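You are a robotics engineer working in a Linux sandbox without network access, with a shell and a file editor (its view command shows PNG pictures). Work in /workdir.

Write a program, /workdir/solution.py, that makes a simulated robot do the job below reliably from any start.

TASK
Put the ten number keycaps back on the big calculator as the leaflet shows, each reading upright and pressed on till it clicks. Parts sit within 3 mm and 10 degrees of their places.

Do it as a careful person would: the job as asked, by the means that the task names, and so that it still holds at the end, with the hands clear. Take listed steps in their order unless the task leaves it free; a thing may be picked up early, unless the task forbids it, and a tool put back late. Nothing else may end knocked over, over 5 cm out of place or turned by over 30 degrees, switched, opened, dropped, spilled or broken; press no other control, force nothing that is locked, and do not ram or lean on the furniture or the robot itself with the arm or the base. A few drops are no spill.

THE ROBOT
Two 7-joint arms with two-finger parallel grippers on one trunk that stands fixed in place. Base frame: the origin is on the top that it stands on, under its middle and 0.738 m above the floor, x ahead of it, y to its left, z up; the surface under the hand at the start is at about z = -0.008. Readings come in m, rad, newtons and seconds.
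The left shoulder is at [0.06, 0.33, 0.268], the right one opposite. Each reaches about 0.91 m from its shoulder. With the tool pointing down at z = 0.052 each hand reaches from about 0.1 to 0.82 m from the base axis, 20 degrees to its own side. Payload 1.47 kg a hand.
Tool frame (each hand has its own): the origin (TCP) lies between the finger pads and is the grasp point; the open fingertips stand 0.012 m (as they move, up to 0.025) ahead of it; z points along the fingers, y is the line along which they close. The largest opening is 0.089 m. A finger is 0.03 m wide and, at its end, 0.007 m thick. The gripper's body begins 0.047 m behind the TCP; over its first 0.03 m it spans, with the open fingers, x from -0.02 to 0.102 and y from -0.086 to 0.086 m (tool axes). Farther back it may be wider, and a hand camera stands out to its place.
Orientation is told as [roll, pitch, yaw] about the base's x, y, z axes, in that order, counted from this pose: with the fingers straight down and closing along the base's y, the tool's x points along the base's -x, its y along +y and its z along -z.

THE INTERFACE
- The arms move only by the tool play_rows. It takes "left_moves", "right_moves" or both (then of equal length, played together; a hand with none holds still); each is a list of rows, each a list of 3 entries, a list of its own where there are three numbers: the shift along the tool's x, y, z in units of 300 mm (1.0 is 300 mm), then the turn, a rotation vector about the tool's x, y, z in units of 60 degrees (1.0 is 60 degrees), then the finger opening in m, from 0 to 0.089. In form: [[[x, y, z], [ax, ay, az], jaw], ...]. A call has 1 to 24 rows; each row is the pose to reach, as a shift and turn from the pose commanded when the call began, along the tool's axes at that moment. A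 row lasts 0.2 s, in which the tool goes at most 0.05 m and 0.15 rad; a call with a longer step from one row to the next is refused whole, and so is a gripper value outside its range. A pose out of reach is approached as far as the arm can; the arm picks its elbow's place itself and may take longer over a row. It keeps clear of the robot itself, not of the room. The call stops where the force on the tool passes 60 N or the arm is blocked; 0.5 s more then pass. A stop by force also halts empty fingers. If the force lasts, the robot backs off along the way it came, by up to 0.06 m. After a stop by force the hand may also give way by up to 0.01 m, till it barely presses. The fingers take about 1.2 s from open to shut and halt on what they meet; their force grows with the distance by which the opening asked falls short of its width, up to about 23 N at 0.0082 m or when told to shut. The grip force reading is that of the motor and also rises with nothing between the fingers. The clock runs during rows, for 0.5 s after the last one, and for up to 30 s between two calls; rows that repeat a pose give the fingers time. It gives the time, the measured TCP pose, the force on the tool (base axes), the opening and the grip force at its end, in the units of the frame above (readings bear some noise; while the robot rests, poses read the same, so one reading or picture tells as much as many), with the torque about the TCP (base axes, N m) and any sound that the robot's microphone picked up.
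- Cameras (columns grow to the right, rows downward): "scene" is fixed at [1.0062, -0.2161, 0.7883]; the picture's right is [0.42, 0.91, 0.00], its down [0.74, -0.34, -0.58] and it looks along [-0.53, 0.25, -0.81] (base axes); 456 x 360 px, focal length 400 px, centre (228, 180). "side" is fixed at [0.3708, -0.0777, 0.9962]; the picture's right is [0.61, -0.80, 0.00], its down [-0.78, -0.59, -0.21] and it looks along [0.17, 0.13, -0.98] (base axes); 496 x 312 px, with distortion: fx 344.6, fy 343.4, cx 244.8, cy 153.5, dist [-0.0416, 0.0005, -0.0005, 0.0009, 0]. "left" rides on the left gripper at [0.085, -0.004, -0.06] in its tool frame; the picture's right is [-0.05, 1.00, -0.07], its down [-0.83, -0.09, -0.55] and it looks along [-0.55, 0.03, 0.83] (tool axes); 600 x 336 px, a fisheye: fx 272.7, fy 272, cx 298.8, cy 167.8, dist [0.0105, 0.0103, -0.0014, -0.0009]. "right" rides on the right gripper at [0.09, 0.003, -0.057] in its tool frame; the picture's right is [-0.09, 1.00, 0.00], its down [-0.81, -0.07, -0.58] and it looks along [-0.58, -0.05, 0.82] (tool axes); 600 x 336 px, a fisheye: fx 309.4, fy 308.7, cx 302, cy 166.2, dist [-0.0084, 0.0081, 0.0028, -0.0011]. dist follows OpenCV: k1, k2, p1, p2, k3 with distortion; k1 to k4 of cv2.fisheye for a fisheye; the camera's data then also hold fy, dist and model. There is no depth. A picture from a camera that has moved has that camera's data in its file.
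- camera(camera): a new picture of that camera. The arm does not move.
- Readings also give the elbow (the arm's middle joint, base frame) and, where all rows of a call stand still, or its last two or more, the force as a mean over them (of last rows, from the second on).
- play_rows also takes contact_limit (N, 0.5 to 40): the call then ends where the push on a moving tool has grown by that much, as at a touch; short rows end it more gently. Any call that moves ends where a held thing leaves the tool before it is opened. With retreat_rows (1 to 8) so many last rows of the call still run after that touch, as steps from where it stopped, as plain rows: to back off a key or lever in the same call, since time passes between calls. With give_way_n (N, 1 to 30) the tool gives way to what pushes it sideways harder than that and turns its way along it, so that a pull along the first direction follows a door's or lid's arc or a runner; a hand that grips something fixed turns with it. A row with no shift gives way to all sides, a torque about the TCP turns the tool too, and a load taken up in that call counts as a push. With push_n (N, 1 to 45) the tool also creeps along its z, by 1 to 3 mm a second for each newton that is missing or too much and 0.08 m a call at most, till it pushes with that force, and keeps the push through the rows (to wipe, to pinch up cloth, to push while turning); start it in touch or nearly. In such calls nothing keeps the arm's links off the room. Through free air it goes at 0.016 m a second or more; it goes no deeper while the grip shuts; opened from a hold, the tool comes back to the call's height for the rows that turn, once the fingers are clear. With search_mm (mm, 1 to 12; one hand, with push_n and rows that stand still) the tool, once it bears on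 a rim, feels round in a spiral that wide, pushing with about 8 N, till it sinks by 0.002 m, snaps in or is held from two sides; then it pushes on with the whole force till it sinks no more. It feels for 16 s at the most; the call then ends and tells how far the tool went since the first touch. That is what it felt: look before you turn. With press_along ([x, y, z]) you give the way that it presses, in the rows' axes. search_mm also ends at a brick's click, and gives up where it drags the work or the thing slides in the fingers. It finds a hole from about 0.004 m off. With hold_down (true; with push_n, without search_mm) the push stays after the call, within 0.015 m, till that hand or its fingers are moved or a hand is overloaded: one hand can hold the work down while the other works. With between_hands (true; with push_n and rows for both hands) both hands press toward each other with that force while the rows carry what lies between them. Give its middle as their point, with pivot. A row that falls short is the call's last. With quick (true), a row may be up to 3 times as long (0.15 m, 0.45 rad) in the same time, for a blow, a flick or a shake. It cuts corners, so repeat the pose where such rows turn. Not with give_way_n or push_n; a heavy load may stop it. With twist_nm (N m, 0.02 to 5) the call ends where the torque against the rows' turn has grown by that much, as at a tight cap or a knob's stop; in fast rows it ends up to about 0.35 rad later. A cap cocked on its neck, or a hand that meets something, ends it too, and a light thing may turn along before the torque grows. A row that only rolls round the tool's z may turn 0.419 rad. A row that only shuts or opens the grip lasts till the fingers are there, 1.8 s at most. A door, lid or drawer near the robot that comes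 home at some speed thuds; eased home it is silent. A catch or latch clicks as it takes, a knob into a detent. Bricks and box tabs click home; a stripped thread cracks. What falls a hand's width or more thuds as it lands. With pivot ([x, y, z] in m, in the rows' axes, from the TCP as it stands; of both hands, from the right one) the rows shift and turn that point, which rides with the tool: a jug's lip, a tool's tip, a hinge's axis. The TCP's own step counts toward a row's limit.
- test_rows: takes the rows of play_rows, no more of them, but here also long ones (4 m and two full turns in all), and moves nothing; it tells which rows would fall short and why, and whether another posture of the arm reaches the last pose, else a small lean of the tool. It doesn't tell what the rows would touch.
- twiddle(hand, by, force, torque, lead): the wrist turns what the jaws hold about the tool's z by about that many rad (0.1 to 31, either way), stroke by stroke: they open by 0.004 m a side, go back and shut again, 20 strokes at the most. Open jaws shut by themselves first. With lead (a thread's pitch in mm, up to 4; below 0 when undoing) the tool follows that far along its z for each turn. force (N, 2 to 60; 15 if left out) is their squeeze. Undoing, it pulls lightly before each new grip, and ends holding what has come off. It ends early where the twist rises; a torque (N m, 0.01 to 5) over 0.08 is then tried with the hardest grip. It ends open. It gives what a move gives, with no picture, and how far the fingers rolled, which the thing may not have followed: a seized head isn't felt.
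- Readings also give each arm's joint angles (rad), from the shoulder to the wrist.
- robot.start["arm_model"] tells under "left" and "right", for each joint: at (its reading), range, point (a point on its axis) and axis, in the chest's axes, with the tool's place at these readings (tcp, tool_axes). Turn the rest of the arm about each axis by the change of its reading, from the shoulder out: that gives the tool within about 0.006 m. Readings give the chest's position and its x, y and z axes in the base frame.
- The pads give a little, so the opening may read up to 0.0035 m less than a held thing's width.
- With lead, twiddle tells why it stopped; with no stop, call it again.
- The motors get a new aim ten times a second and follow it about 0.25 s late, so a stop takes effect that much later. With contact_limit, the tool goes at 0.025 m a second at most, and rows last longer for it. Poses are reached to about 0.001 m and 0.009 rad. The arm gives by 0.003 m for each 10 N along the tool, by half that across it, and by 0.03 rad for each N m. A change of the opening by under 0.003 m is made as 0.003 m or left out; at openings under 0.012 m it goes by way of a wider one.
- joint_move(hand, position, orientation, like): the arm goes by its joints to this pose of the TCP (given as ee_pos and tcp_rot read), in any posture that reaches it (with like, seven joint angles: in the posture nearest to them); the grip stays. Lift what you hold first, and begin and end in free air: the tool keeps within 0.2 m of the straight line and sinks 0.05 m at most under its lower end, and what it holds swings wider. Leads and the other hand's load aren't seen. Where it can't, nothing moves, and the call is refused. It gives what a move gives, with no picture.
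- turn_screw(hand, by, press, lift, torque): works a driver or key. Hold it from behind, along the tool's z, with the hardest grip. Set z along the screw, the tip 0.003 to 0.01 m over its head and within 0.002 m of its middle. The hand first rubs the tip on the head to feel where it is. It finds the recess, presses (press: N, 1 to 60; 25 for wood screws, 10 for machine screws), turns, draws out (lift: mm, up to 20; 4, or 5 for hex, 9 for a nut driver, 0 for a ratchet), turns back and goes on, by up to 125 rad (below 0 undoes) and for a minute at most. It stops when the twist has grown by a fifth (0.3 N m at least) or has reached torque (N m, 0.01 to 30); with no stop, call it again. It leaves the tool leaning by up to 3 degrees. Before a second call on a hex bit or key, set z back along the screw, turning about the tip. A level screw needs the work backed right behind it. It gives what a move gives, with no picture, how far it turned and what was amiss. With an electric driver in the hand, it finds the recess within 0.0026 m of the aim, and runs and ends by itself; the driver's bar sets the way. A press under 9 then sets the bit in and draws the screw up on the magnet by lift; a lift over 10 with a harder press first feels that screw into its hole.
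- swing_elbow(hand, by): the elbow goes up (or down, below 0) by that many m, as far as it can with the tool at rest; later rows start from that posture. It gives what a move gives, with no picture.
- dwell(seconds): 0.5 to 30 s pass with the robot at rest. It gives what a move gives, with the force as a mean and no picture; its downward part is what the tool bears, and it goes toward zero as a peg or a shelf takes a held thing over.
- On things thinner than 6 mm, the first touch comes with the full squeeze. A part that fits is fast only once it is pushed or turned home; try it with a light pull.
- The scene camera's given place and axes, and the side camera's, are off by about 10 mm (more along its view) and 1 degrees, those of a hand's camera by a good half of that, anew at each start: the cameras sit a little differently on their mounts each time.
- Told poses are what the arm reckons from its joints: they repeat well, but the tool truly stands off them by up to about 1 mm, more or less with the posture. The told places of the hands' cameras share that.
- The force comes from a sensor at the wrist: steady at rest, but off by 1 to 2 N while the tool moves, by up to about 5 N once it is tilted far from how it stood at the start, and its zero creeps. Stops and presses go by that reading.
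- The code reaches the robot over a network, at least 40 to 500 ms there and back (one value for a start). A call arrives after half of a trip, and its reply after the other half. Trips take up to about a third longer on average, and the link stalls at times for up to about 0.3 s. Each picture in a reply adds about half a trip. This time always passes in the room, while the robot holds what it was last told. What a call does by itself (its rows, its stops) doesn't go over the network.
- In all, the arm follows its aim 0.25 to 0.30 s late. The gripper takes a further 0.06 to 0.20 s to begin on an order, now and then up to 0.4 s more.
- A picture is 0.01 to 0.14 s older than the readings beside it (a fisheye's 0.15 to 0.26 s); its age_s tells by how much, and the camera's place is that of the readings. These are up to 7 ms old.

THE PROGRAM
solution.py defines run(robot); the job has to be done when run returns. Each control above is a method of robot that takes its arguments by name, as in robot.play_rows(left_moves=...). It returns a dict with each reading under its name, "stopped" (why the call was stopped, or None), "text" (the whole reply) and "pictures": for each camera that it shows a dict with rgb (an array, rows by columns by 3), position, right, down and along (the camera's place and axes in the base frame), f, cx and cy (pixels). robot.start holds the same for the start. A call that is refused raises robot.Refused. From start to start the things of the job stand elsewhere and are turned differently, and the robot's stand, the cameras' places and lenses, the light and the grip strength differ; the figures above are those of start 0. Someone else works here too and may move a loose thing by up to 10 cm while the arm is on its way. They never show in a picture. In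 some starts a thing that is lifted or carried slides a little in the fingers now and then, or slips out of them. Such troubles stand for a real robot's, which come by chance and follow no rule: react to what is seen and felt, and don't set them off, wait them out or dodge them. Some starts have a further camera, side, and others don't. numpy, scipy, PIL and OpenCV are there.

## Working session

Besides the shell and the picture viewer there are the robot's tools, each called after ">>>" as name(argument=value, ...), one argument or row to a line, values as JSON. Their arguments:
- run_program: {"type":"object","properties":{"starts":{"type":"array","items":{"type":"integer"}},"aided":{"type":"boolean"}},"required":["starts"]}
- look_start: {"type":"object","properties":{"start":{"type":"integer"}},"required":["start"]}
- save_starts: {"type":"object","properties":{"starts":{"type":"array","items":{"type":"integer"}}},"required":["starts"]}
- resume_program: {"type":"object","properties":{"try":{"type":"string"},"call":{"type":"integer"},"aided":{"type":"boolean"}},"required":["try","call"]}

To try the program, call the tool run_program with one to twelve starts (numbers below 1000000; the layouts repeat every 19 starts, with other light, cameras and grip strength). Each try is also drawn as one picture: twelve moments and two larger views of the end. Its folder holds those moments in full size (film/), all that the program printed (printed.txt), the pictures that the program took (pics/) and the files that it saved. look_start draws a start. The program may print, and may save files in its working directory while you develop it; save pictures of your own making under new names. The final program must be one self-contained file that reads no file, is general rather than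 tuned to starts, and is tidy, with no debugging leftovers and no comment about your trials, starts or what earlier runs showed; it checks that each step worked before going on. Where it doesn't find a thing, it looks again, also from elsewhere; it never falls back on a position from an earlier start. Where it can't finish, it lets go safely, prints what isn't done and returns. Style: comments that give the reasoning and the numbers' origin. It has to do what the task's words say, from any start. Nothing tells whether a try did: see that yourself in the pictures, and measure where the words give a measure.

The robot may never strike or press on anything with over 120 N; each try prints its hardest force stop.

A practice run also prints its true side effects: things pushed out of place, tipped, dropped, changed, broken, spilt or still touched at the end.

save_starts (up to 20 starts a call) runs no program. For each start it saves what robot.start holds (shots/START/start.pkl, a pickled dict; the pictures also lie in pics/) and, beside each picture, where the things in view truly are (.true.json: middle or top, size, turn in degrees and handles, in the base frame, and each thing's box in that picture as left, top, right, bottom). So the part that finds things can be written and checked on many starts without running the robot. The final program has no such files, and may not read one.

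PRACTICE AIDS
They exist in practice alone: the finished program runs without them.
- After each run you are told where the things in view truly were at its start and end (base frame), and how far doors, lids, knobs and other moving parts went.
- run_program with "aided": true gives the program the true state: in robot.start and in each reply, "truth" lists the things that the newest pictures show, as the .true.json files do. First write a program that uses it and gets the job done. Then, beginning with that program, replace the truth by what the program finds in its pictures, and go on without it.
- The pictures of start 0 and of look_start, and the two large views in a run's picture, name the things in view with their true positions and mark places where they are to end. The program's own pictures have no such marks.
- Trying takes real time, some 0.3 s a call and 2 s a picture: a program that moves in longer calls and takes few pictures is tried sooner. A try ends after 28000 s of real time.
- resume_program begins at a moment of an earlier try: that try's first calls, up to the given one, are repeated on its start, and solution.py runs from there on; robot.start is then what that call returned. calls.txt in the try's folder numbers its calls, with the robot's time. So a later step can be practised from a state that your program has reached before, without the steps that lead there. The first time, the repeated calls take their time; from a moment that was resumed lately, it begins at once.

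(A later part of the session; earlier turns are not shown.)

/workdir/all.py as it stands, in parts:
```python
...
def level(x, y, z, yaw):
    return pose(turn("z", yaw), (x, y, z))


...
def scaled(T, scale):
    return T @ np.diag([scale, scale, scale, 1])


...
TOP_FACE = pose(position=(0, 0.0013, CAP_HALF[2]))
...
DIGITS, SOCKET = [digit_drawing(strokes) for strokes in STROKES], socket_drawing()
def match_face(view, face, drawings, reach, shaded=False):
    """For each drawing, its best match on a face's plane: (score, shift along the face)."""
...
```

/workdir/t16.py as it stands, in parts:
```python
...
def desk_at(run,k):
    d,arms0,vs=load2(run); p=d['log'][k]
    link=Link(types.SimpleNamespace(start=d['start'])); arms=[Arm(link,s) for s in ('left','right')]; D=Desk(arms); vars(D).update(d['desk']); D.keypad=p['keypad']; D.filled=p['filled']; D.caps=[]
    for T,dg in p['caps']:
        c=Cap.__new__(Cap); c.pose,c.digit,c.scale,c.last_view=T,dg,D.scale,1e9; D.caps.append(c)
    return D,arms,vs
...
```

View /workdir/v/a.png

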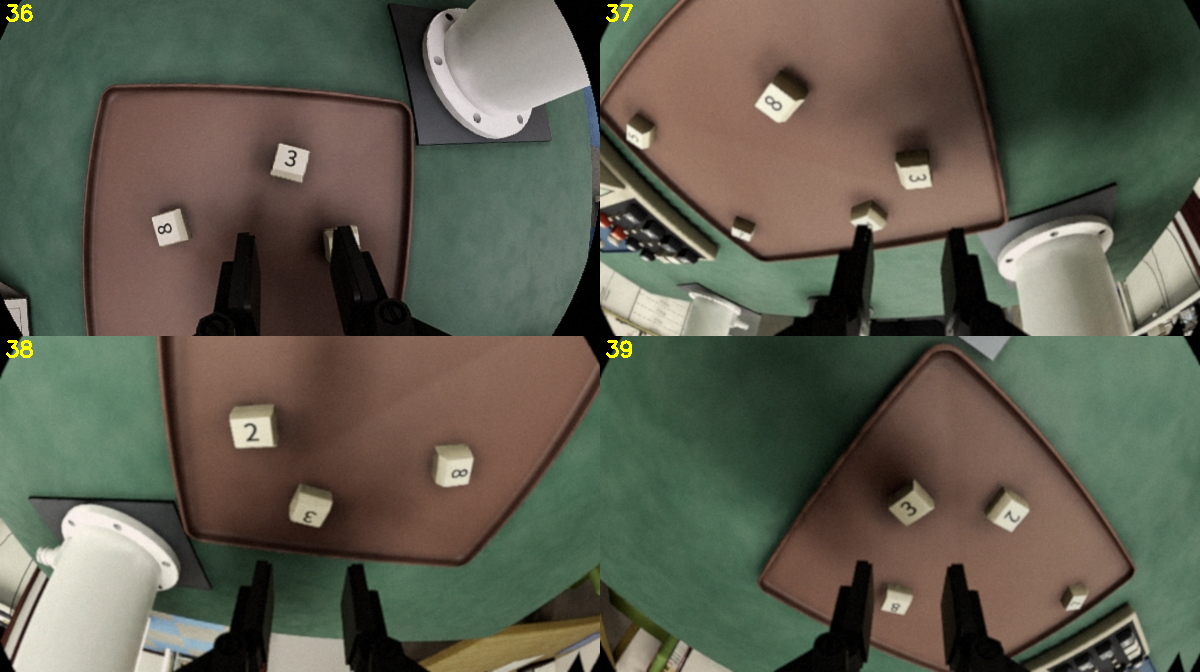

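```bash
cd /workdir && cat > t34.py <<'E'
from t16 import *
D,arms,vs=desk_at('031_start2001',35); V=vs[35:39]
T=level(.2379,-.2552,.0075,np.radians(162))
for v in V:
    print(v.arm.side,[(round(float(s),2),(at*1000).round(1)) for s,at in match_face(v,scaled(T,D.scale)@TOP_FACE,[DIGITS[3]],.004)])
E
python3 t34.py; grep -n -B3 -A2 "REFUSED" runs/031_start9015/trace.txt | cut -c1-200 | head -44; grep -n -B4 -A2 "REACH" runs/031_start11002/trace.txt | cut -c1-220; for r in 030_start76 031_start12010; do grep "calibrate\|feel_h\|touch_place" runs/$r/trace.txt | head -8 | cut -c1-120; done
```

```text
left [(0.98, array([-0.8, -1.5]))]
right [(0.93, array([0.9, 0.2]))]
right [(0.93, array([-0.2,  1.1]))]
right [(0.94, array([ 0. , -0.5]))]
404-[ 434    822s v 69]     take_stock  () -> None 
405-[ 434    822s v 69]     sits_on_stem  Cap(3 0.97 sup0.65 m0.86 at[  86.6 -191.4    1.1] tilt0 yaw71) 3 -> False 
406-[ 434    822s v 69]     choose_plan  -> Plan(11.2 left [2] stem=True open34 in-tool[-3.  -0.  22.6] goal[234.  80.  41.] lean0 q7 2.8>-1.2) 
407:[ 435    825s v 69]         REFUSED joint_move it found no way there; nothing moved left [ 0.088 -0.189  0.13 ] [ 1.52  0.28 -0.    1.99  0.    0.88  2.76]
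408:[ 436    827s v 69]         REFUSED joint_move it found no way there; nothing moved left [ 0.088 -0.189  0.2  ] [ 1.52  0.19 -0.    1.89  0.    1.06  2.76]
409:[ 437    828s v 69]         REFUSED joint_move it found no way there; nothing moved left [ 0.088 -0.189  0.28 ] [ 1.52  0.14 -0.    1.72  0.    1.28  2.76]
410:[ 438    830s v 69]         REFUSED joint_move it found no way there; nothing moved left [ 0.088 -0.189  0.33 ] [ 1.52  0.14 -0.    1.58  0.    1.42  2.76]
411:[ 439    831s v 69]         REFUSED joint_move it found no way there; nothing moved left [ 0.088 -0.189  0.38 ] [ 1.52  0.17 -0.    1.4   0.    1.57  2.76]
412:[ 440    833s v 69]         REFUSED joint_move it found no way there; nothing moved left [ 0.088 -0.189  0.45 ] [ 1.52  0.28 -0.    1.04  0.    1.83  2.76]
413:[ 441    839s v 69]         REFUSED joint_move it found no way there; nothing moved left [ 0.088 -0.189  0.13 ] [ 1.52  0.28 -0.    1.99  0.    0.88  2.76]
414:[ 441    839s v 69]         REFUSED joint_move it found no way there; nothing moved left [ 0.088 -0.189  0.2  ] [ 1.52  0.19 -0.    1.89  0.    1.06  2.76]
415:[ 441    839s v 69]         REFUSED joint_move it found no way there; nothing moved left [ 0.088 -0.189  0.28 ] [ 1.52  0.14 -0.    1.72  0.    1.28  2.76]
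416:[ 441    839s v 69]         REFUSED joint_move it found no way there; nothing moved left [ 0.088 -0.189  0.33 ] [ 1.52  0.14 -0.    1.58  0.    1.42  2.76]
417:[ 441    839s v 69]         REFUSED joint_move it found no way there; nothing moved left [ 0.088 -0.189  0.38 ] [ 1.52  0.17 -0.    1.4   0.    1.57  2.76]
418:[ 442    842s v 69]         REFUSED joint_move it found no way there; nothing moved left [ 0.088 -0.189  0.45 ] [ 1.52  0.28 -0.    1.04  0.    1.83  2.76]
419:[ 443    848s v 69]         REFUSED joint_move it found no way there; nothing moved left [ 0.088 -0.189  0.13 ] [ 1.52  0.28 -0.    1.99  0.    0.88  2.76]
420:[ 443    848s v 69]         REFUSED joint_move it found no way there; nothing moved left [ 0.088 -0.189  0.2  ] [ 1.52  0.19 -0.    1.89  0.    1.06  2.76]
421:[ 443    848s v 69]         REFUSED joint_move it found no way there; nothing moved left [ 0.088 -0.189  0.28 ] [ 1.52  0.14 -0.    1.72  0.    1.28  2.76]
422:[ 443    848s v 69]         REFUSED joint_move it found no way there; nothing moved left [ 0.088 -0.189  0.33 ] [ 1.52  0.14 -0.    1.58  0.    1.42  2.76]
423:[ 443    848s v 69]         REFUSED joint_move it found no way there; nothing moved left [ 0.088 -0.189  0.38 ] [ 1.52  0.17 -0.    1.4   0.    1.57  2.76]
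424:[ 444    851s v 69]         REFUSED joint_move it found no way there; nothing moved left [ 0.088 -0.189  0.45 ] [ 1.52  0.28 -0.    1.04  0.    1.83  2.76]
425-[ 444    851s v 69]       transfer  -> False left T[  87.5 -188.6   63.7]y71.1[ 0.7 -0.1  0.   1.5  0.   1.7 -1.4]
426-[ 444    851s v 69]     move_cap  Cap(3 0.97 sup0.65 m0.86 at[  86.6 -191.4    1.1] tilt0 yaw71) Plan(11.2 left [2] stem=True open34 in-tool[-3.  -0.  22.6] goal[234.  80.  41.] lean0 q7 2.8>-1.2)
410-[ 447    725s v 73]     choose_plan  -> Plan(4.7 right [0] stem=True open34 in-tool[ 3.   0.  22.6] goal[282.  70.  48.] lean0 q7 1.9>-0.4) 
411-[ 449    733s v 73]       transfer  -> True left T[220. 680. 380.]y-31.0[-1.1 -0.3 -0.   1.9 -0.   1.5 -1.7]
412-[ 451    741s v 73]       transfer  -> True right T[ 241.5 -237.3   71. ]y-114.1[ 0.2 -0.8  0.5  3.1  0.5  0.8  2.2]
413-[ 453    742s v 74]       look right -> view T[ 242.  -237.2   71.1]y-114.1 F[0.3 0.5 0.4] w33.9
414:[ 455    745s v 74]           REACH right hand o row 3 (row 3: the arm would meet the robot's body; short by 0.004 m and 0.0 rad)
415-[ 455    746s v 74]         touch right [ 0.    -0.    -0.025] -> False T[ 241.7 -237.3   42.1]y-114.1 F[-0.1  0.2  0.5] w33.9
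416-[ 455    746s v 74]       pick  Cap(3 0.96 sup0.70 m0.90 at[ 240.2 -240.1    8.4] tilt0 yaw66) Plan(4.7 right [0] stem=True open34 in-tool[ 3.   0.  22.6] goal[282.  70.  48.] lean0 q7 1.9>-0.4) view -> False 
[  55     79s v 15]       calibrate  -> (T[495.5 108.5  -4.1]y17.1,0.9385,0.3807) 
[  82    114s v 22]       calibrate  -> (T[509.  157.2  -7.6]y18.0,0.9416,0.9431) 
[  87    125s v 22]         touch_place  left 5 0.0275 -> 0.0004 
[  89    128s v 22]       feel_height  left -> True 
[  89    128s v 22]       calibrate  -> (T[509.  157.2  -7.2]y17.9,0.9412,0.9380) 
[  91    131s v 23]     calibrate_camera  left -> 0.9412 
[ 114    167s v 29]       calibrate  -> (T[509.3 157.6  -7.5]y17.5,0.9520,0.9568) 
[ 119    179s v 29]         touch_place  right 5 0.0275 -> 0.0002 
[  32     60s v  8]       calibrate  -> (T[290.8  23.5  -2.3]y-94.6,0.9683,0.9641) 
[  37     73s v  8]         touch_place  left 5 0.0275 -> 0.0011 
[  39     76s v  8]       feel_height  left -> True 
[  39     76s v  8]       calibrate  -> (T[290.8  23.5  -1.2]y-94.7,0.9678,0.9641) 
[  41     79s v  9]     calibrate_camera  left -> 0.9678 
[  62    117s v 15]       calibrate  -> (T[289.6  24.3  -2. ]y-93.9,0.9683,0.9631) 
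[  67    130s v 15]         touch_place  right 5 0.0275 -> 0.0069 
[  69    134s v 15]       feel_height  right -> False 
```

```bash
cd /workdir && ls && wc -l src/*.py && cat src/a_head.py src/b_arm.py
```

```text
all.py
base.py
build.sh
cal.pkl
collect.py
dev.py
digits.pkl
ed.py
geo.py
ins.py
moves.py
pics
probe_noise.py
runs
sheet.py
shots
show.py
slides.py
snaps.py
solution.py
src
src_v1
src_v2
src_v3
src_v4
start0
t1.py
t10.py
t11.py
t12.py
t13.py
t14.py
t15.py
t16.py
t17.py
t18.py
t19.py
t2.py
t20.py
t21.py
t22.py
t23.py
t24.py
t25.py
t26.py
t27.py
t28.py
t29.py
t3.py
t30.py
t31.py
t32.py
t33.py
t34.py
t4.py
t5.py
t6.py
t7.py
t8.py
t9.py
tr.sh
truth.py
unused.py
v
x15.npy
  274 src/a_head.py
  217 src/b_arm.py
  119 src/c_edges.py
   84 src/d_keypad.py
  144 src/e_caps.py
  200 src/f_desk.py
  127 src/g_hands.py
  198 src/h_plan.py
  481 src/i_job.py
  116 src/z_log.py
 1960 total
"""Put the ten number keycaps back on the calculator.

The hand cameras map the desk and are calibrated on the calculator's own keys.  Each cap's
digit and pose come from fitting its shape to close views.  In the leaflet's order each cap is
then taken, slid onto its stem, let go, and pressed with the shut fingertips until it clicks.
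Caps that lie awkwardly are first moved or turned over.  Lengths are in m, poses are 4 x 4.
"""
import copy
import itertools
from collections import Counter, namedtuple

import cv2
import numpy as np
from scipy import ndimage
from scipy.optimize import least_squares
from scipy.spatial import ConvexHull
from scipy.spatial.transform import Rotation

# The leaflet's steps, in its order: digit -> (column, row), counted from the 5 to the right
# and toward the display.
PLACES = {9: (1, 1), 8: (0, 1), 7: (-1, 1), 6: (1, 0), 5: (0, 0), 4: (-1, 0),
          3: (1, -1), 2: (0, -1), 1: (-1, -1), 0: (-1, -2)}
FIXED_KEYS = [(c, r) for c in (-2, 2) for r in (1, 0, -1, -2)] + [(0, -2), (1, -2)]

# Part sizes, measured by camera and touch, for a calculator 171 mm wide.  Calculator and caps
# share one scale factor, which is found at run time from the spacing of the stems.
KEY_PITCH = np.array([0.02877, 0.02774])
PLATE_TOP, STEM_TOP, KEY_TOP = 0.0206, 0.0275, 0.0342       # above the table
STEM_HALF = 0.0032
# From the stem of the 5: the case, and the black plate under the keys.
BODY_X, BODY_FRONT, DISPLAY_FRONT, BODY_BACK = 0.0855, -0.0777, 0.056, 0.1283
DISPLAY_LOW, DISPLAY_HIGH = 0.024, 0.057                    # its slope's two ends
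PLATE_LOW, PLATE_HIGH = np.array([-0.0767, -0.0711, 0.0205]), np.array([0.0767, 0.0434, PLATE_TOP])
CAP_HALF = np.array([0.01032, 0.0098, 0.0067])
SKIRT = 0.008               # the cap's sides are upright this far up, then they taper
SOCKET_DEPTH = 0.006        # from touching the stem to sitting loosely on it
CLICK_TRAVEL = 0.0012       # and from there to home
TRAY_RIM, TRAY_FLOOR = 0.046, 0.014                         # heights per length of the tray
RIM_WIDTH = 0.005
LEAFLET_WIDTH, LEAFLET_HEIGHT, LEAFLET_SLOPE = 0.42, 0.305, np.radians(60)

POLE = np.zeros(2)                                          # the mast between the two arms
RANDOM = np.random.default_rng(0)
UP = np.array([0.0, 0.0, 1.0])
FINGERS_DOWN = np.diag([-1.0, 1.0, -1.0])                   # the tool's axes at zero angles


class Failed(Exception):
    """A step did not work; the text says which."""


# ---------------------------------------------------------------- geometry

def turn(axis, angle):
    return Rotation.from_euler(axis, angle).as_matrix()


def pose(rotation=np.eye(3), position=(0, 0, 0)):
    T = np.eye(4)
    T[:3, :3], T[:3, 3] = rotation, position
    return T


def shifted(T, by):
    return pose(T[:3, :3], T[:3, 3] + by)


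def nudged(T, step):
    """T after a shift (step[:3]) and a turn (step[3:]) in its own axes."""
    return T @ pose(Rotation.from_rotvec(step[3:]).as_matrix(), step[:3])


def difference(T, to):
    """The step for which nudged(T, step) equals `to`."""
    D = np.linalg.inv(T) @ to
    return np.r_[D[:3, 3], Rotation.from_matrix(D[:3, :3]).as_rotvec()]


def apply(T, points):
    return np.asarray(points, float) @ T[:3, :3].T + T[:3, 3]


def between(start, goal, step):
    """Poses on the straight way to the goal, at most `step` and 0.13 rad (one row) apart."""
    whole = difference(start, goal)
    n = int(max(np.linalg.norm(whole[:3]) / step, np.linalg.norm(whole[3:]) / 0.13)) + 1
    return [nudged(start, whole * k / n) for k in range(1, n + 1)]


def raised(T, height):
    return shifted(T, UP * max(0, height - T[2, 3]))


def level(x, y, z, yaw):
    return pose(turn("z", yaw), (x, y, z))


def yaw_of(T):
    return np.arctan2(T[1, 0], T[0, 0])


def unit(v):
    return v / np.linalg.norm(v, axis=-1, keepdims=True)


def wrapped(angle):
    return (angle + np.pi) % (2 * np.pi) - np.pi


def grid(*axes):
    return np.stack(np.meshgrid(*axes, indexing="ij"), -1).reshape(-1, len(axes)).astype(float)


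def in_batches(function, items):
    """function(items), worked out piecemeal so that its arrays stay small."""
    return np.concatenate([function(items[k:k + 500]) for k in range(0, len(items), 500)])


def pointing_down(yaw, pitch=0.0):
    """Tool axes with level jaws; a positive pitch raises the camera's side of the hand."""
    return turn("z", yaw) @ turn("y", pitch) @ FINGERS_DOWN


def box(frame, low, high, is_round=False):
    """An obstacle, square or a cylinder: (base-to-box transform, half sizes, is_round)."""
    low, high = np.array(low, float), np.array(high, float)
    return np.linalg.inv(frame @ pose(position=(low + high) / 2)), (high - low) / 2, is_round


def clearance(points, boxes, enough=0.06):
    """Least distance of each set of points (..., n, 3) from the boxes, negative inside."""
    least = np.full(np.shape(points)[:-2], enough)
    flat = np.reshape(points, (-1, 3)).T
    middle, extent = (flat.max(1) + flat.min(1)) / 2, np.ptp(flat, axis=1) / 2
    for inverse, half, is_round in boxes:
        R = inverse[:3, :3]
        if (np.abs(apply(inverse, middle)) - np.abs(R) @ extent - half).max() < enough:
            x, y, z = np.abs(R @ flat + inverse[:3, 3:])
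            aside = np.hypot(x, y) - half[0] if is_round else np.maximum(x - half[0], y - half[1])
            outside = np.maximum(aside, z - half[2]).reshape(np.shape(points)[:-1])
            least = np.minimum(least, outside.min(-1))
    return least


def placed(poses, points):
    """The points as they lie at each of the poses."""
    poses = np.asarray(poses)
    return points @ poses[:, :3, :3].transpose(0, 2, 1) + poses[:, None, :3, 3]


def tip_ahead(opening):
    """How far the fingertips stand ahead of the TCP (measured by touching the table)."""
    return np.interp(opening, [0, 0.018, 0.03, 0.04, 0.06, 0.089],
                     [0.0239, 0.025, 0.0247, 0.0238, 0.0207, 0.0119])


def finger_points(opening, side):
    """Outline of one finger in tool axes.  It is 30 mm wide and 7 mm thick at its end, and
    steps out 8 mm above that."""
    across, inner, tip = np.linspace(-0.015, 0.015, 7), opening / 2, tip_ahead(opening)
    profile = [(0, 0), (0.0035, 0), (0.007, 0), (0.012, 0.008), (0.017, 0.02), (0, 0.06),
               (0.024, 0.06)]
    return np.array([(x, side * (inner + out), tip - up) for x in across for out, up in profile])


# The gripper's body and the camera on its boom, in tool axes, with a few mm to spare.
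BODY_POINTS = np.vstack([grid([-0.024, 0.024], np.linspace(-0.08, 0.08, 7), [-0.042]),
                         grid([0.07, 0.107], [-0.02, 0, 0.02], [-0.043, -0.08]),
                         grid([-0.07, 0.045], [-0.06, 0, 0.06], [-0.095, -0.16, -0.26])])


def hand_points(opening):
    return np.vstack([finger_points(opening, 1), finger_points(opening, -1), BODY_POINTS])


# ---------------------------------------------------------------- pictures

class View:
    """A picture with its camera.  A hand's views follow that hand's calibration."""

    numbers = itertools.count()

    def __init__(self, picture, arm=None):
        self.lens, self.arm, self.number = picture, arm, next(View.numbers)
        self.rgb = np.asarray(picture["rgb"], np.float32)
        # Square roots give edges in shade their due.  The least of red, green and blue tells
        # pale things from the coloured table and trays.
        smooth = cv2.GaussianBlur(self.rgb, (0, 0), 0.6)
        self.tones = np.sqrt(np.dstack([smooth, smooth.min(2)]) + 16)
        axes = np.array([picture["right"], picture["down"], picture["along"]]).T
        self.told = pose(Rotation.from_matrix(axes).as_matrix(), picture["position"])
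        self.valid = np.ones(self.rgb.shape[:2], np.float32)
        if arm:
            self.tool = arm.tool
            for side in (1, -1):
                self.valid[self.outline(apply(self.tool, finger_points(arm.opening, side)))] = 0

    @property
    def camera(self):
        return nudged(self.told, self.arm.camera_error) if self.arm else self.told

    def project(self, points):
        camera, lens = self.camera, self.lens
        x, y, z = np.moveaxis((np.asarray(points) - camera[:3, 3]) @ camera[:3, :3], -1, 0)
        k = lens.get("dist", np.zeros(5))
        if lens.get("model") == "fisheye":
            r = np.hypot(x, y) + 1e-12
            t = np.arctan2(r, z)
            gain = t * np.polyval([k[3], k[2], k[1], k[0], 1], np.minimum(t * t, 2.0)) / r
            u, v = x * gain, y * gain
        else:
            x, y = np.clip(np.array([x, y]) / np.maximum(z, 1e-3), -1.5, 1.5)
            r2 = x * x + y * y
            gain = np.polyval([k[4], k[1], k[0], 1], r2)
            u = x * gain + 2 * k[2] * x * y + k[3] * (r2 + 2 * x * x)
            v = y * gain + k[2] * (r2 + 2 * y * y) + 2 * k[3] * x * y
        return np.stack([lens["cx"] + lens["f"] * u,
                         lens["cy"] + lens.get("fy", lens["f"]) * v], -1)

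    def outline(self, points):
        """Mask of the pixels that a convex body through these points covers."""
        mask = np.zeros(self.rgb.shape[:2], np.uint8)
        cv2.fillConvexPoly(mask, cv2.convexHull(np.int32(self.project(points).round())), 1)
        return mask > 0

    def hidden_by(self, boxes):
        """Mask of the pixels that the boxes cover.  A fisheye bends long edges, so each box
        is drawn in short pieces."""
        mask = np.zeros(self.rgb.shape[:2], bool)
        for inverse, half, _ in boxes:
            pieces = np.ceil(half / 0.03)
            piece = block(-half / pieces, half / pieces)
            for index in grid(*map(np.arange, pieces)):
                middle = half * ((2 * index + 1) / pieces - 1)
                corners = apply(np.linalg.inv(inverse), piece + middle)
                if ((corners - self.told[:3, 3]) @ self.told[:3, 2]).min() > 0.01:
                    mask |= self.outline(corners)
        return mask

    def sample(self, points):
        """Colours at a 2-D array of points, and whether the picture shows each of them."""
        pixels = self.project(points)
        return read(self.rgb, pixels), read(self.valid, pixels, cv2.BORDER_CONSTANT) > 0.99


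def read(image, pixels, border=cv2.BORDER_REPLICATE):
    return cv2.remap(image, np.float32(pixels), None, cv2.INTER_LINEAR, borderMode=border)


def plane(frame, xs, ys, z=0.0):
    """Points of a plane of the frame, indexed [y, x]."""
    x, y = np.meshgrid(xs, ys)
    return apply(frame, np.stack([x, y, np.full_like(x, z)], -1))


def steps(half, step):
    n = int(round(half / step))
    return np.arange(-n, n + 1) * step


def disc(diameter):
    return cv2.getStructuringElement(cv2.MORPH_ELLIPSE, (diameter, diameter))


def peak(scores):
    """The highest score and its (x, y) from the map's middle, to a fraction of a cell."""
    y, x = np.unravel_index(np.argmax(scores), scores.shape)
    at = np.array([x, y], float)
    if 0 < x < scores.shape[1] - 1 and 0 < y < scores.shape[0] - 1:
        for k, (a, b, c) in enumerate((scores[y, x - 1:x + 2], scores[y - 1:y + 2, x])):
            at[k] += (c - a) / (2 * (2 * b - a - c) + 1e-9)
    return scores[y, x], at - (np.array(scores.shape[::-1]) - 1) / 2


# ---------------------------------------------------------------- arms

class Link:
    """The robot, with its newest readings and the sounds heard so far."""

    def __init__(self, robot):
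        self.robot, self.readings, self.heard = robot, dict(robot.start), []

    def call(self, control, **arguments):
        reply = getattr(self.robot, control)(**arguments)
        self.readings.update(reply)
        if reply.get("heard"):
            self.heard.append(str(reply["heard"]))
        return reply


class Arm:
    """Kinematics and basic moves of one arm."""

    def __init__(self, link, side):
        self.link, self.side = link, side
        self.mirror = 1 if side == "left" else -1
        start = link.robot.start
        model = start["arm_model"][side]
        chest = pose(np.array(start["chest axes"]).T, start["chest position"])
        self.zero, self.limits = np.array(model["at"]), np.array(model["range"])
        # The elbow is straight at 0.4 rad, and the robot won't stretch it quite that far.
        self.limits[3, 0] = 0.72
        self.pivots = apply(chest, model["point"])
        self.axes = unit(np.array(model["axis"]) @ chest[:3, :3].T)
        self.zero_tool = chest @ pose(np.array(model["tool_axes"]).T, model["tcp"])
        self.shoulder = self.pivots[0]
        self.aim, self.jaw = self.tool, self.opening        # what it was last told
        self.table = None                                   # the table's height as it feels it
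        self.camera_error = np.zeros(6)
        self.mount = np.linalg.inv(self.tool) @ View(start["pictures"][side]).told
        self.parked = False

    def reading(self, name):
        return np.array(self.link.readings[f"{self.side}_{name}"], float)

    @property
    def tool(self):
        return pose(turn("xyz", self.reading("tcp_rot")) @ FINGERS_DOWN, self.reading("ee_pos"))

    @property
    def opening(self):
        return float(self.reading("grip_width"))

    @property
    def joints(self):
        return self.reading("joint angles")

    @property
    def force(self):
        return self.reading("ft_force")

    def forward(self, q):
        """Tool poses, joint points and joint axes for rows of joint angles."""
        R, t = np.tile(np.eye(3), (len(q), 1, 1)), np.zeros((len(q), 3))
        points, axes = [], []
        for j in range(7):
            points.append(R @ self.pivots[j] + t)
            axes.append(R @ self.axes[j])
            R = R @ Rotation.from_rotvec(np.outer(q[:, j] - self.zero[j], self.axes[j])).as_matrix()
            t = points[-1] - R @ self.pivots[j]
        T = np.tile(np.eye(4), (len(q), 1, 1))
        T[:, :3, :3], T[:, :3, 3] = R, t
        return T @ self.zero_tool, np.stack(points, 1), np.stack(axes, 1)

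    def solve(self, poses, q):
        """Joint angles for the poses by damped least squares from q, and each one's cost:
        infinite if it misses; high near a joint's end, stretched out, folded up, reaching
        across, or near the robot's own columns."""
        poses, q = np.asarray(poses), np.array(q, float)
        for _ in range(25):
            T, points, axes = self.forward(q)
            twist = poses[:, :3, :3] @ T[:, :3, :3].transpose(0, 2, 1)
            # A radian counts as much as 0.2 m, about the length of the hand.
            miss = np.c_[poses[:, :3, 3] - T[:, :3, 3],
                         0.2 * Rotation.from_matrix(twist).as_rotvec()]
            J = np.concatenate([np.cross(axes, T[:, None, :3, 3] - points), 0.2 * axes], 2)
            normal = J.transpose(0, 2, 1) @ J + 1e-4 * np.eye(6)
            step = (J @ np.linalg.solve(normal, miss[..., None]))[..., 0]
            q += step / np.maximum(1, np.abs(step).max(1, keepdims=True) / 0.4)
            q[:, :6] = np.clip(q[:, :6], self.limits[:6, 0] + 0.04, self.limits[:6, 1] - 0.04)
        q[:, 6] = wrapped(q[:, 6])
        room = np.minimum(q - self.limits[:, 0], self.limits[:, 1] - q)
        cost = (4 * np.maximum(0, [0.7, 0.7, 0.7, 0.4, 0.7, 0.7, 0.7] - room) ** 2).sum(1)
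        cost += np.maximum(0, 1.4 - q[:, 3]) + 10 * np.maximum(0, -self.mirror * T[:, 1, 3] - 0.05)
        cost += 25 * np.maximum(0, q[:, 3] - 3.04)
        cost += 100 * np.maximum(0, 0.03 - self.room_to_columns(T, points))
        cost[(np.linalg.norm(miss, axis=1) > 0.001) | (room[:, 6] < 0.1)] = np.inf
        return q, cost

    @staticmethod
    def limb_points(points):
        """Points along the middle of the forearm and the wrist, from the joints' points."""
        forearm = [points[:, 3] + f * (points[:, 5] - points[:, 3]) for f in np.linspace(0, 1, 7)]
        return np.stack(forearm + [points[:, 6]], 1)

    def room_on_way(self, start, goal, boxes):
        """Least gap to the boxes while all joints turn evenly from one posture to another."""
        T, points, _ = self.forward(np.linspace(start, goal, 60))
        # Forearm and wrist are about 0.1 m thick.
        return min(clearance(placed(T, hand_points(self.opening)), boxes).min(),
                   clearance(self.limb_points(points), boxes, 0.11).min() - 0.05)

    def room_to_columns(self, T, points):
        """Rough gap between the arm and the middle pole or the two shoulder columns."""
        hand = np.concatenate([placed(T, BODY_POINTS), placed(T, np.zeros((1, 3)))], 1)[..., :2]
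        limbs = self.limb_points(points)[..., :2]
        own, other = self.shoulder[:2], self.shoulder[:2] * [1, -1]

        def gap(parts, column):
            return np.linalg.norm(parts - column, axis=2).min(1)

        return np.min([gap(limbs, POLE) - 0.09, gap(limbs, other) - 0.17, gap(hand, POLE) - 0.035,
                       gap(hand, other) - 0.11, gap(hand, own) - 0.055], axis=0)

    def postures(self, poses):
        """For each pose the best posture and its cost, with the elbow upright or leaning."""
        poses = np.asarray(poses)
        out = poses[:, :3, 3] - 0.2 * poses[:, :3, 2] - self.shoulder
        facing = -self.mirror * np.arctan2(out[:, 1], out[:, 0])
        kinds = np.array([[0, 0.2, 0, 2.0, 0, 0.9, 0], [-0.7, 0.4, 0.9, 2.0, 0, 0.9, 0],
                          [0.7, 0.4, -0.9, 2.0, 0, 0.9, 0]])
        seeds = np.tile(kinds, (len(poses), 1))
        seeds[:, 0] += np.repeat(facing, len(kinds))
        goals = np.repeat(poses, len(kinds), 0)
        T, _, axes = self.forward(seeds)
        seeds[:, 6] = np.arctan2((np.cross(T[:, :3, 0], goals[:, :3, 0]) * axes[:, 6]).sum(1),
                                 (T[:, :3, 0] * goals[:, :3, 0]).sum(1))
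        q, cost = self.solve(goals, seeds)
        cost = cost.reshape(-1, len(kinds)) + [0, 0.4, 0.4]
        return q[cost.argmin(1) + np.arange(0, len(q), len(kinds))], cost.min(1)

    def jump(self, T, q):
        """Go to a pose by the joints.  False if the robot finds no way there."""
        angles = Rotation.from_matrix(T[:3, :3] @ FINGERS_DOWN).as_euler("xyz")
        try:
            self.link.call("joint_move", hand=self.side, position=T[:3, 3].tolist(),
                           orientation=angles.tolist(), like=list(map(float, q)))
        except self.link.robot.Refused:
            return False
        self.parked = False
        self.aim = T if self.is_at(T) else self.tool
        return self.is_at(T)

    def is_at(self, T):
        off = difference(self.tool, T)
        return np.linalg.norm(off[:3]) < 0.004 and np.linalg.norm(off[3:]) < 0.04

    def play(self, poses, **options):
        """One row for each pose.  True if nothing stopped the arm."""
        moves = [difference(self.aim, T) for T in poses]
        rows = [[(m[:3] / 0.3).tolist(), (m[3:] / (np.pi / 3)).tolist(), float(self.jaw)]
                for m in moves]
        reply = self.link.call("play_rows", **{f"{self.side}_moves": rows}, **options)
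        arrived = not reply["stopped"] and "out of reach" not in reply["text"]
        self.aim = poses[-1] if arrived else self.tool
        return arrived

    def follow(self, path, step=0.04, **options):
        """Move through the poses in straight rows.  True if nothing stopped the arm."""
        fine = [self.aim]
        for goal in path:
            fine += between(fine[-1], goal, step)
        # Twenty rows turn by less than half a turn, so their rotation vectors don't wrap.
        for k in range(1, len(fine), 20):
            if not self.play(fine[k:k + 20], **options):
                return False
            # Rows count from the robot's own aim, about which the readings scatter by half a
            # millimetre.  Heeding each in part keeps track of it and averages that out.
            self.aim = nudged(self.aim, 0.4 * difference(self.aim, self.tool))
        return True

    def shift(self, by, **options):
        return self.follow([shifted(self.aim, by)], **options)

    def touch(self, by, force=3.0):
        """Creep along `by` until the push has grown by `force`.  True if it met something."""
        self.shift(by, step=0.0015, contact_limit=force)
        return self.has_touched()

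    def has_touched(self):
        return "force" in str(self.link.readings["stopped"])

    def push_down(self, step, limit, rest, done):
        """Push harder step by step until done() or the force is `limit` over that at `rest`,
        then ease off.  A millimetre adds about 2.2 N.  The arm also bends sideways under load,
        which jams a cap, so the aim gives way to side forces by 0.3 mm a newton."""
        for _ in range(int(limit / 1500 / step) + 2):
            force = self.force - rest
            if done() or force[2] > limit:
                break
            down = min(step, 0.001 + (limit - force[2]) / 2200)
            if not self.play([shifted(self.aim, np.r_[0.0003 * force[:2], -down])] * 3):
                break
        self.play([pose(self.aim[:3, :3], self.tool[:3, 3] + 0.001 * UP)] * 2)

    def set_jaw(self, opening):
        self.jaw = opening
        self.play([self.aim] * 3)

    def grip(self):
        """Shut in steps, so that fingers that slip off a cap can't gather speed and flick it."""
        while self.jaw > 0.013 and self.opening < self.jaw + 0.002:
            self.set_jaw(self.jaw - 0.004)
        self.set_jaw(0)

    def look(self):
        # A fisheye picture is up to 0.26 s old, so the arm has to have been still that long.
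        self.link.call("dwell", seconds=0.5)
        return View(self.link.robot.camera(camera=self.side)["pictures"][self.side], self)
```

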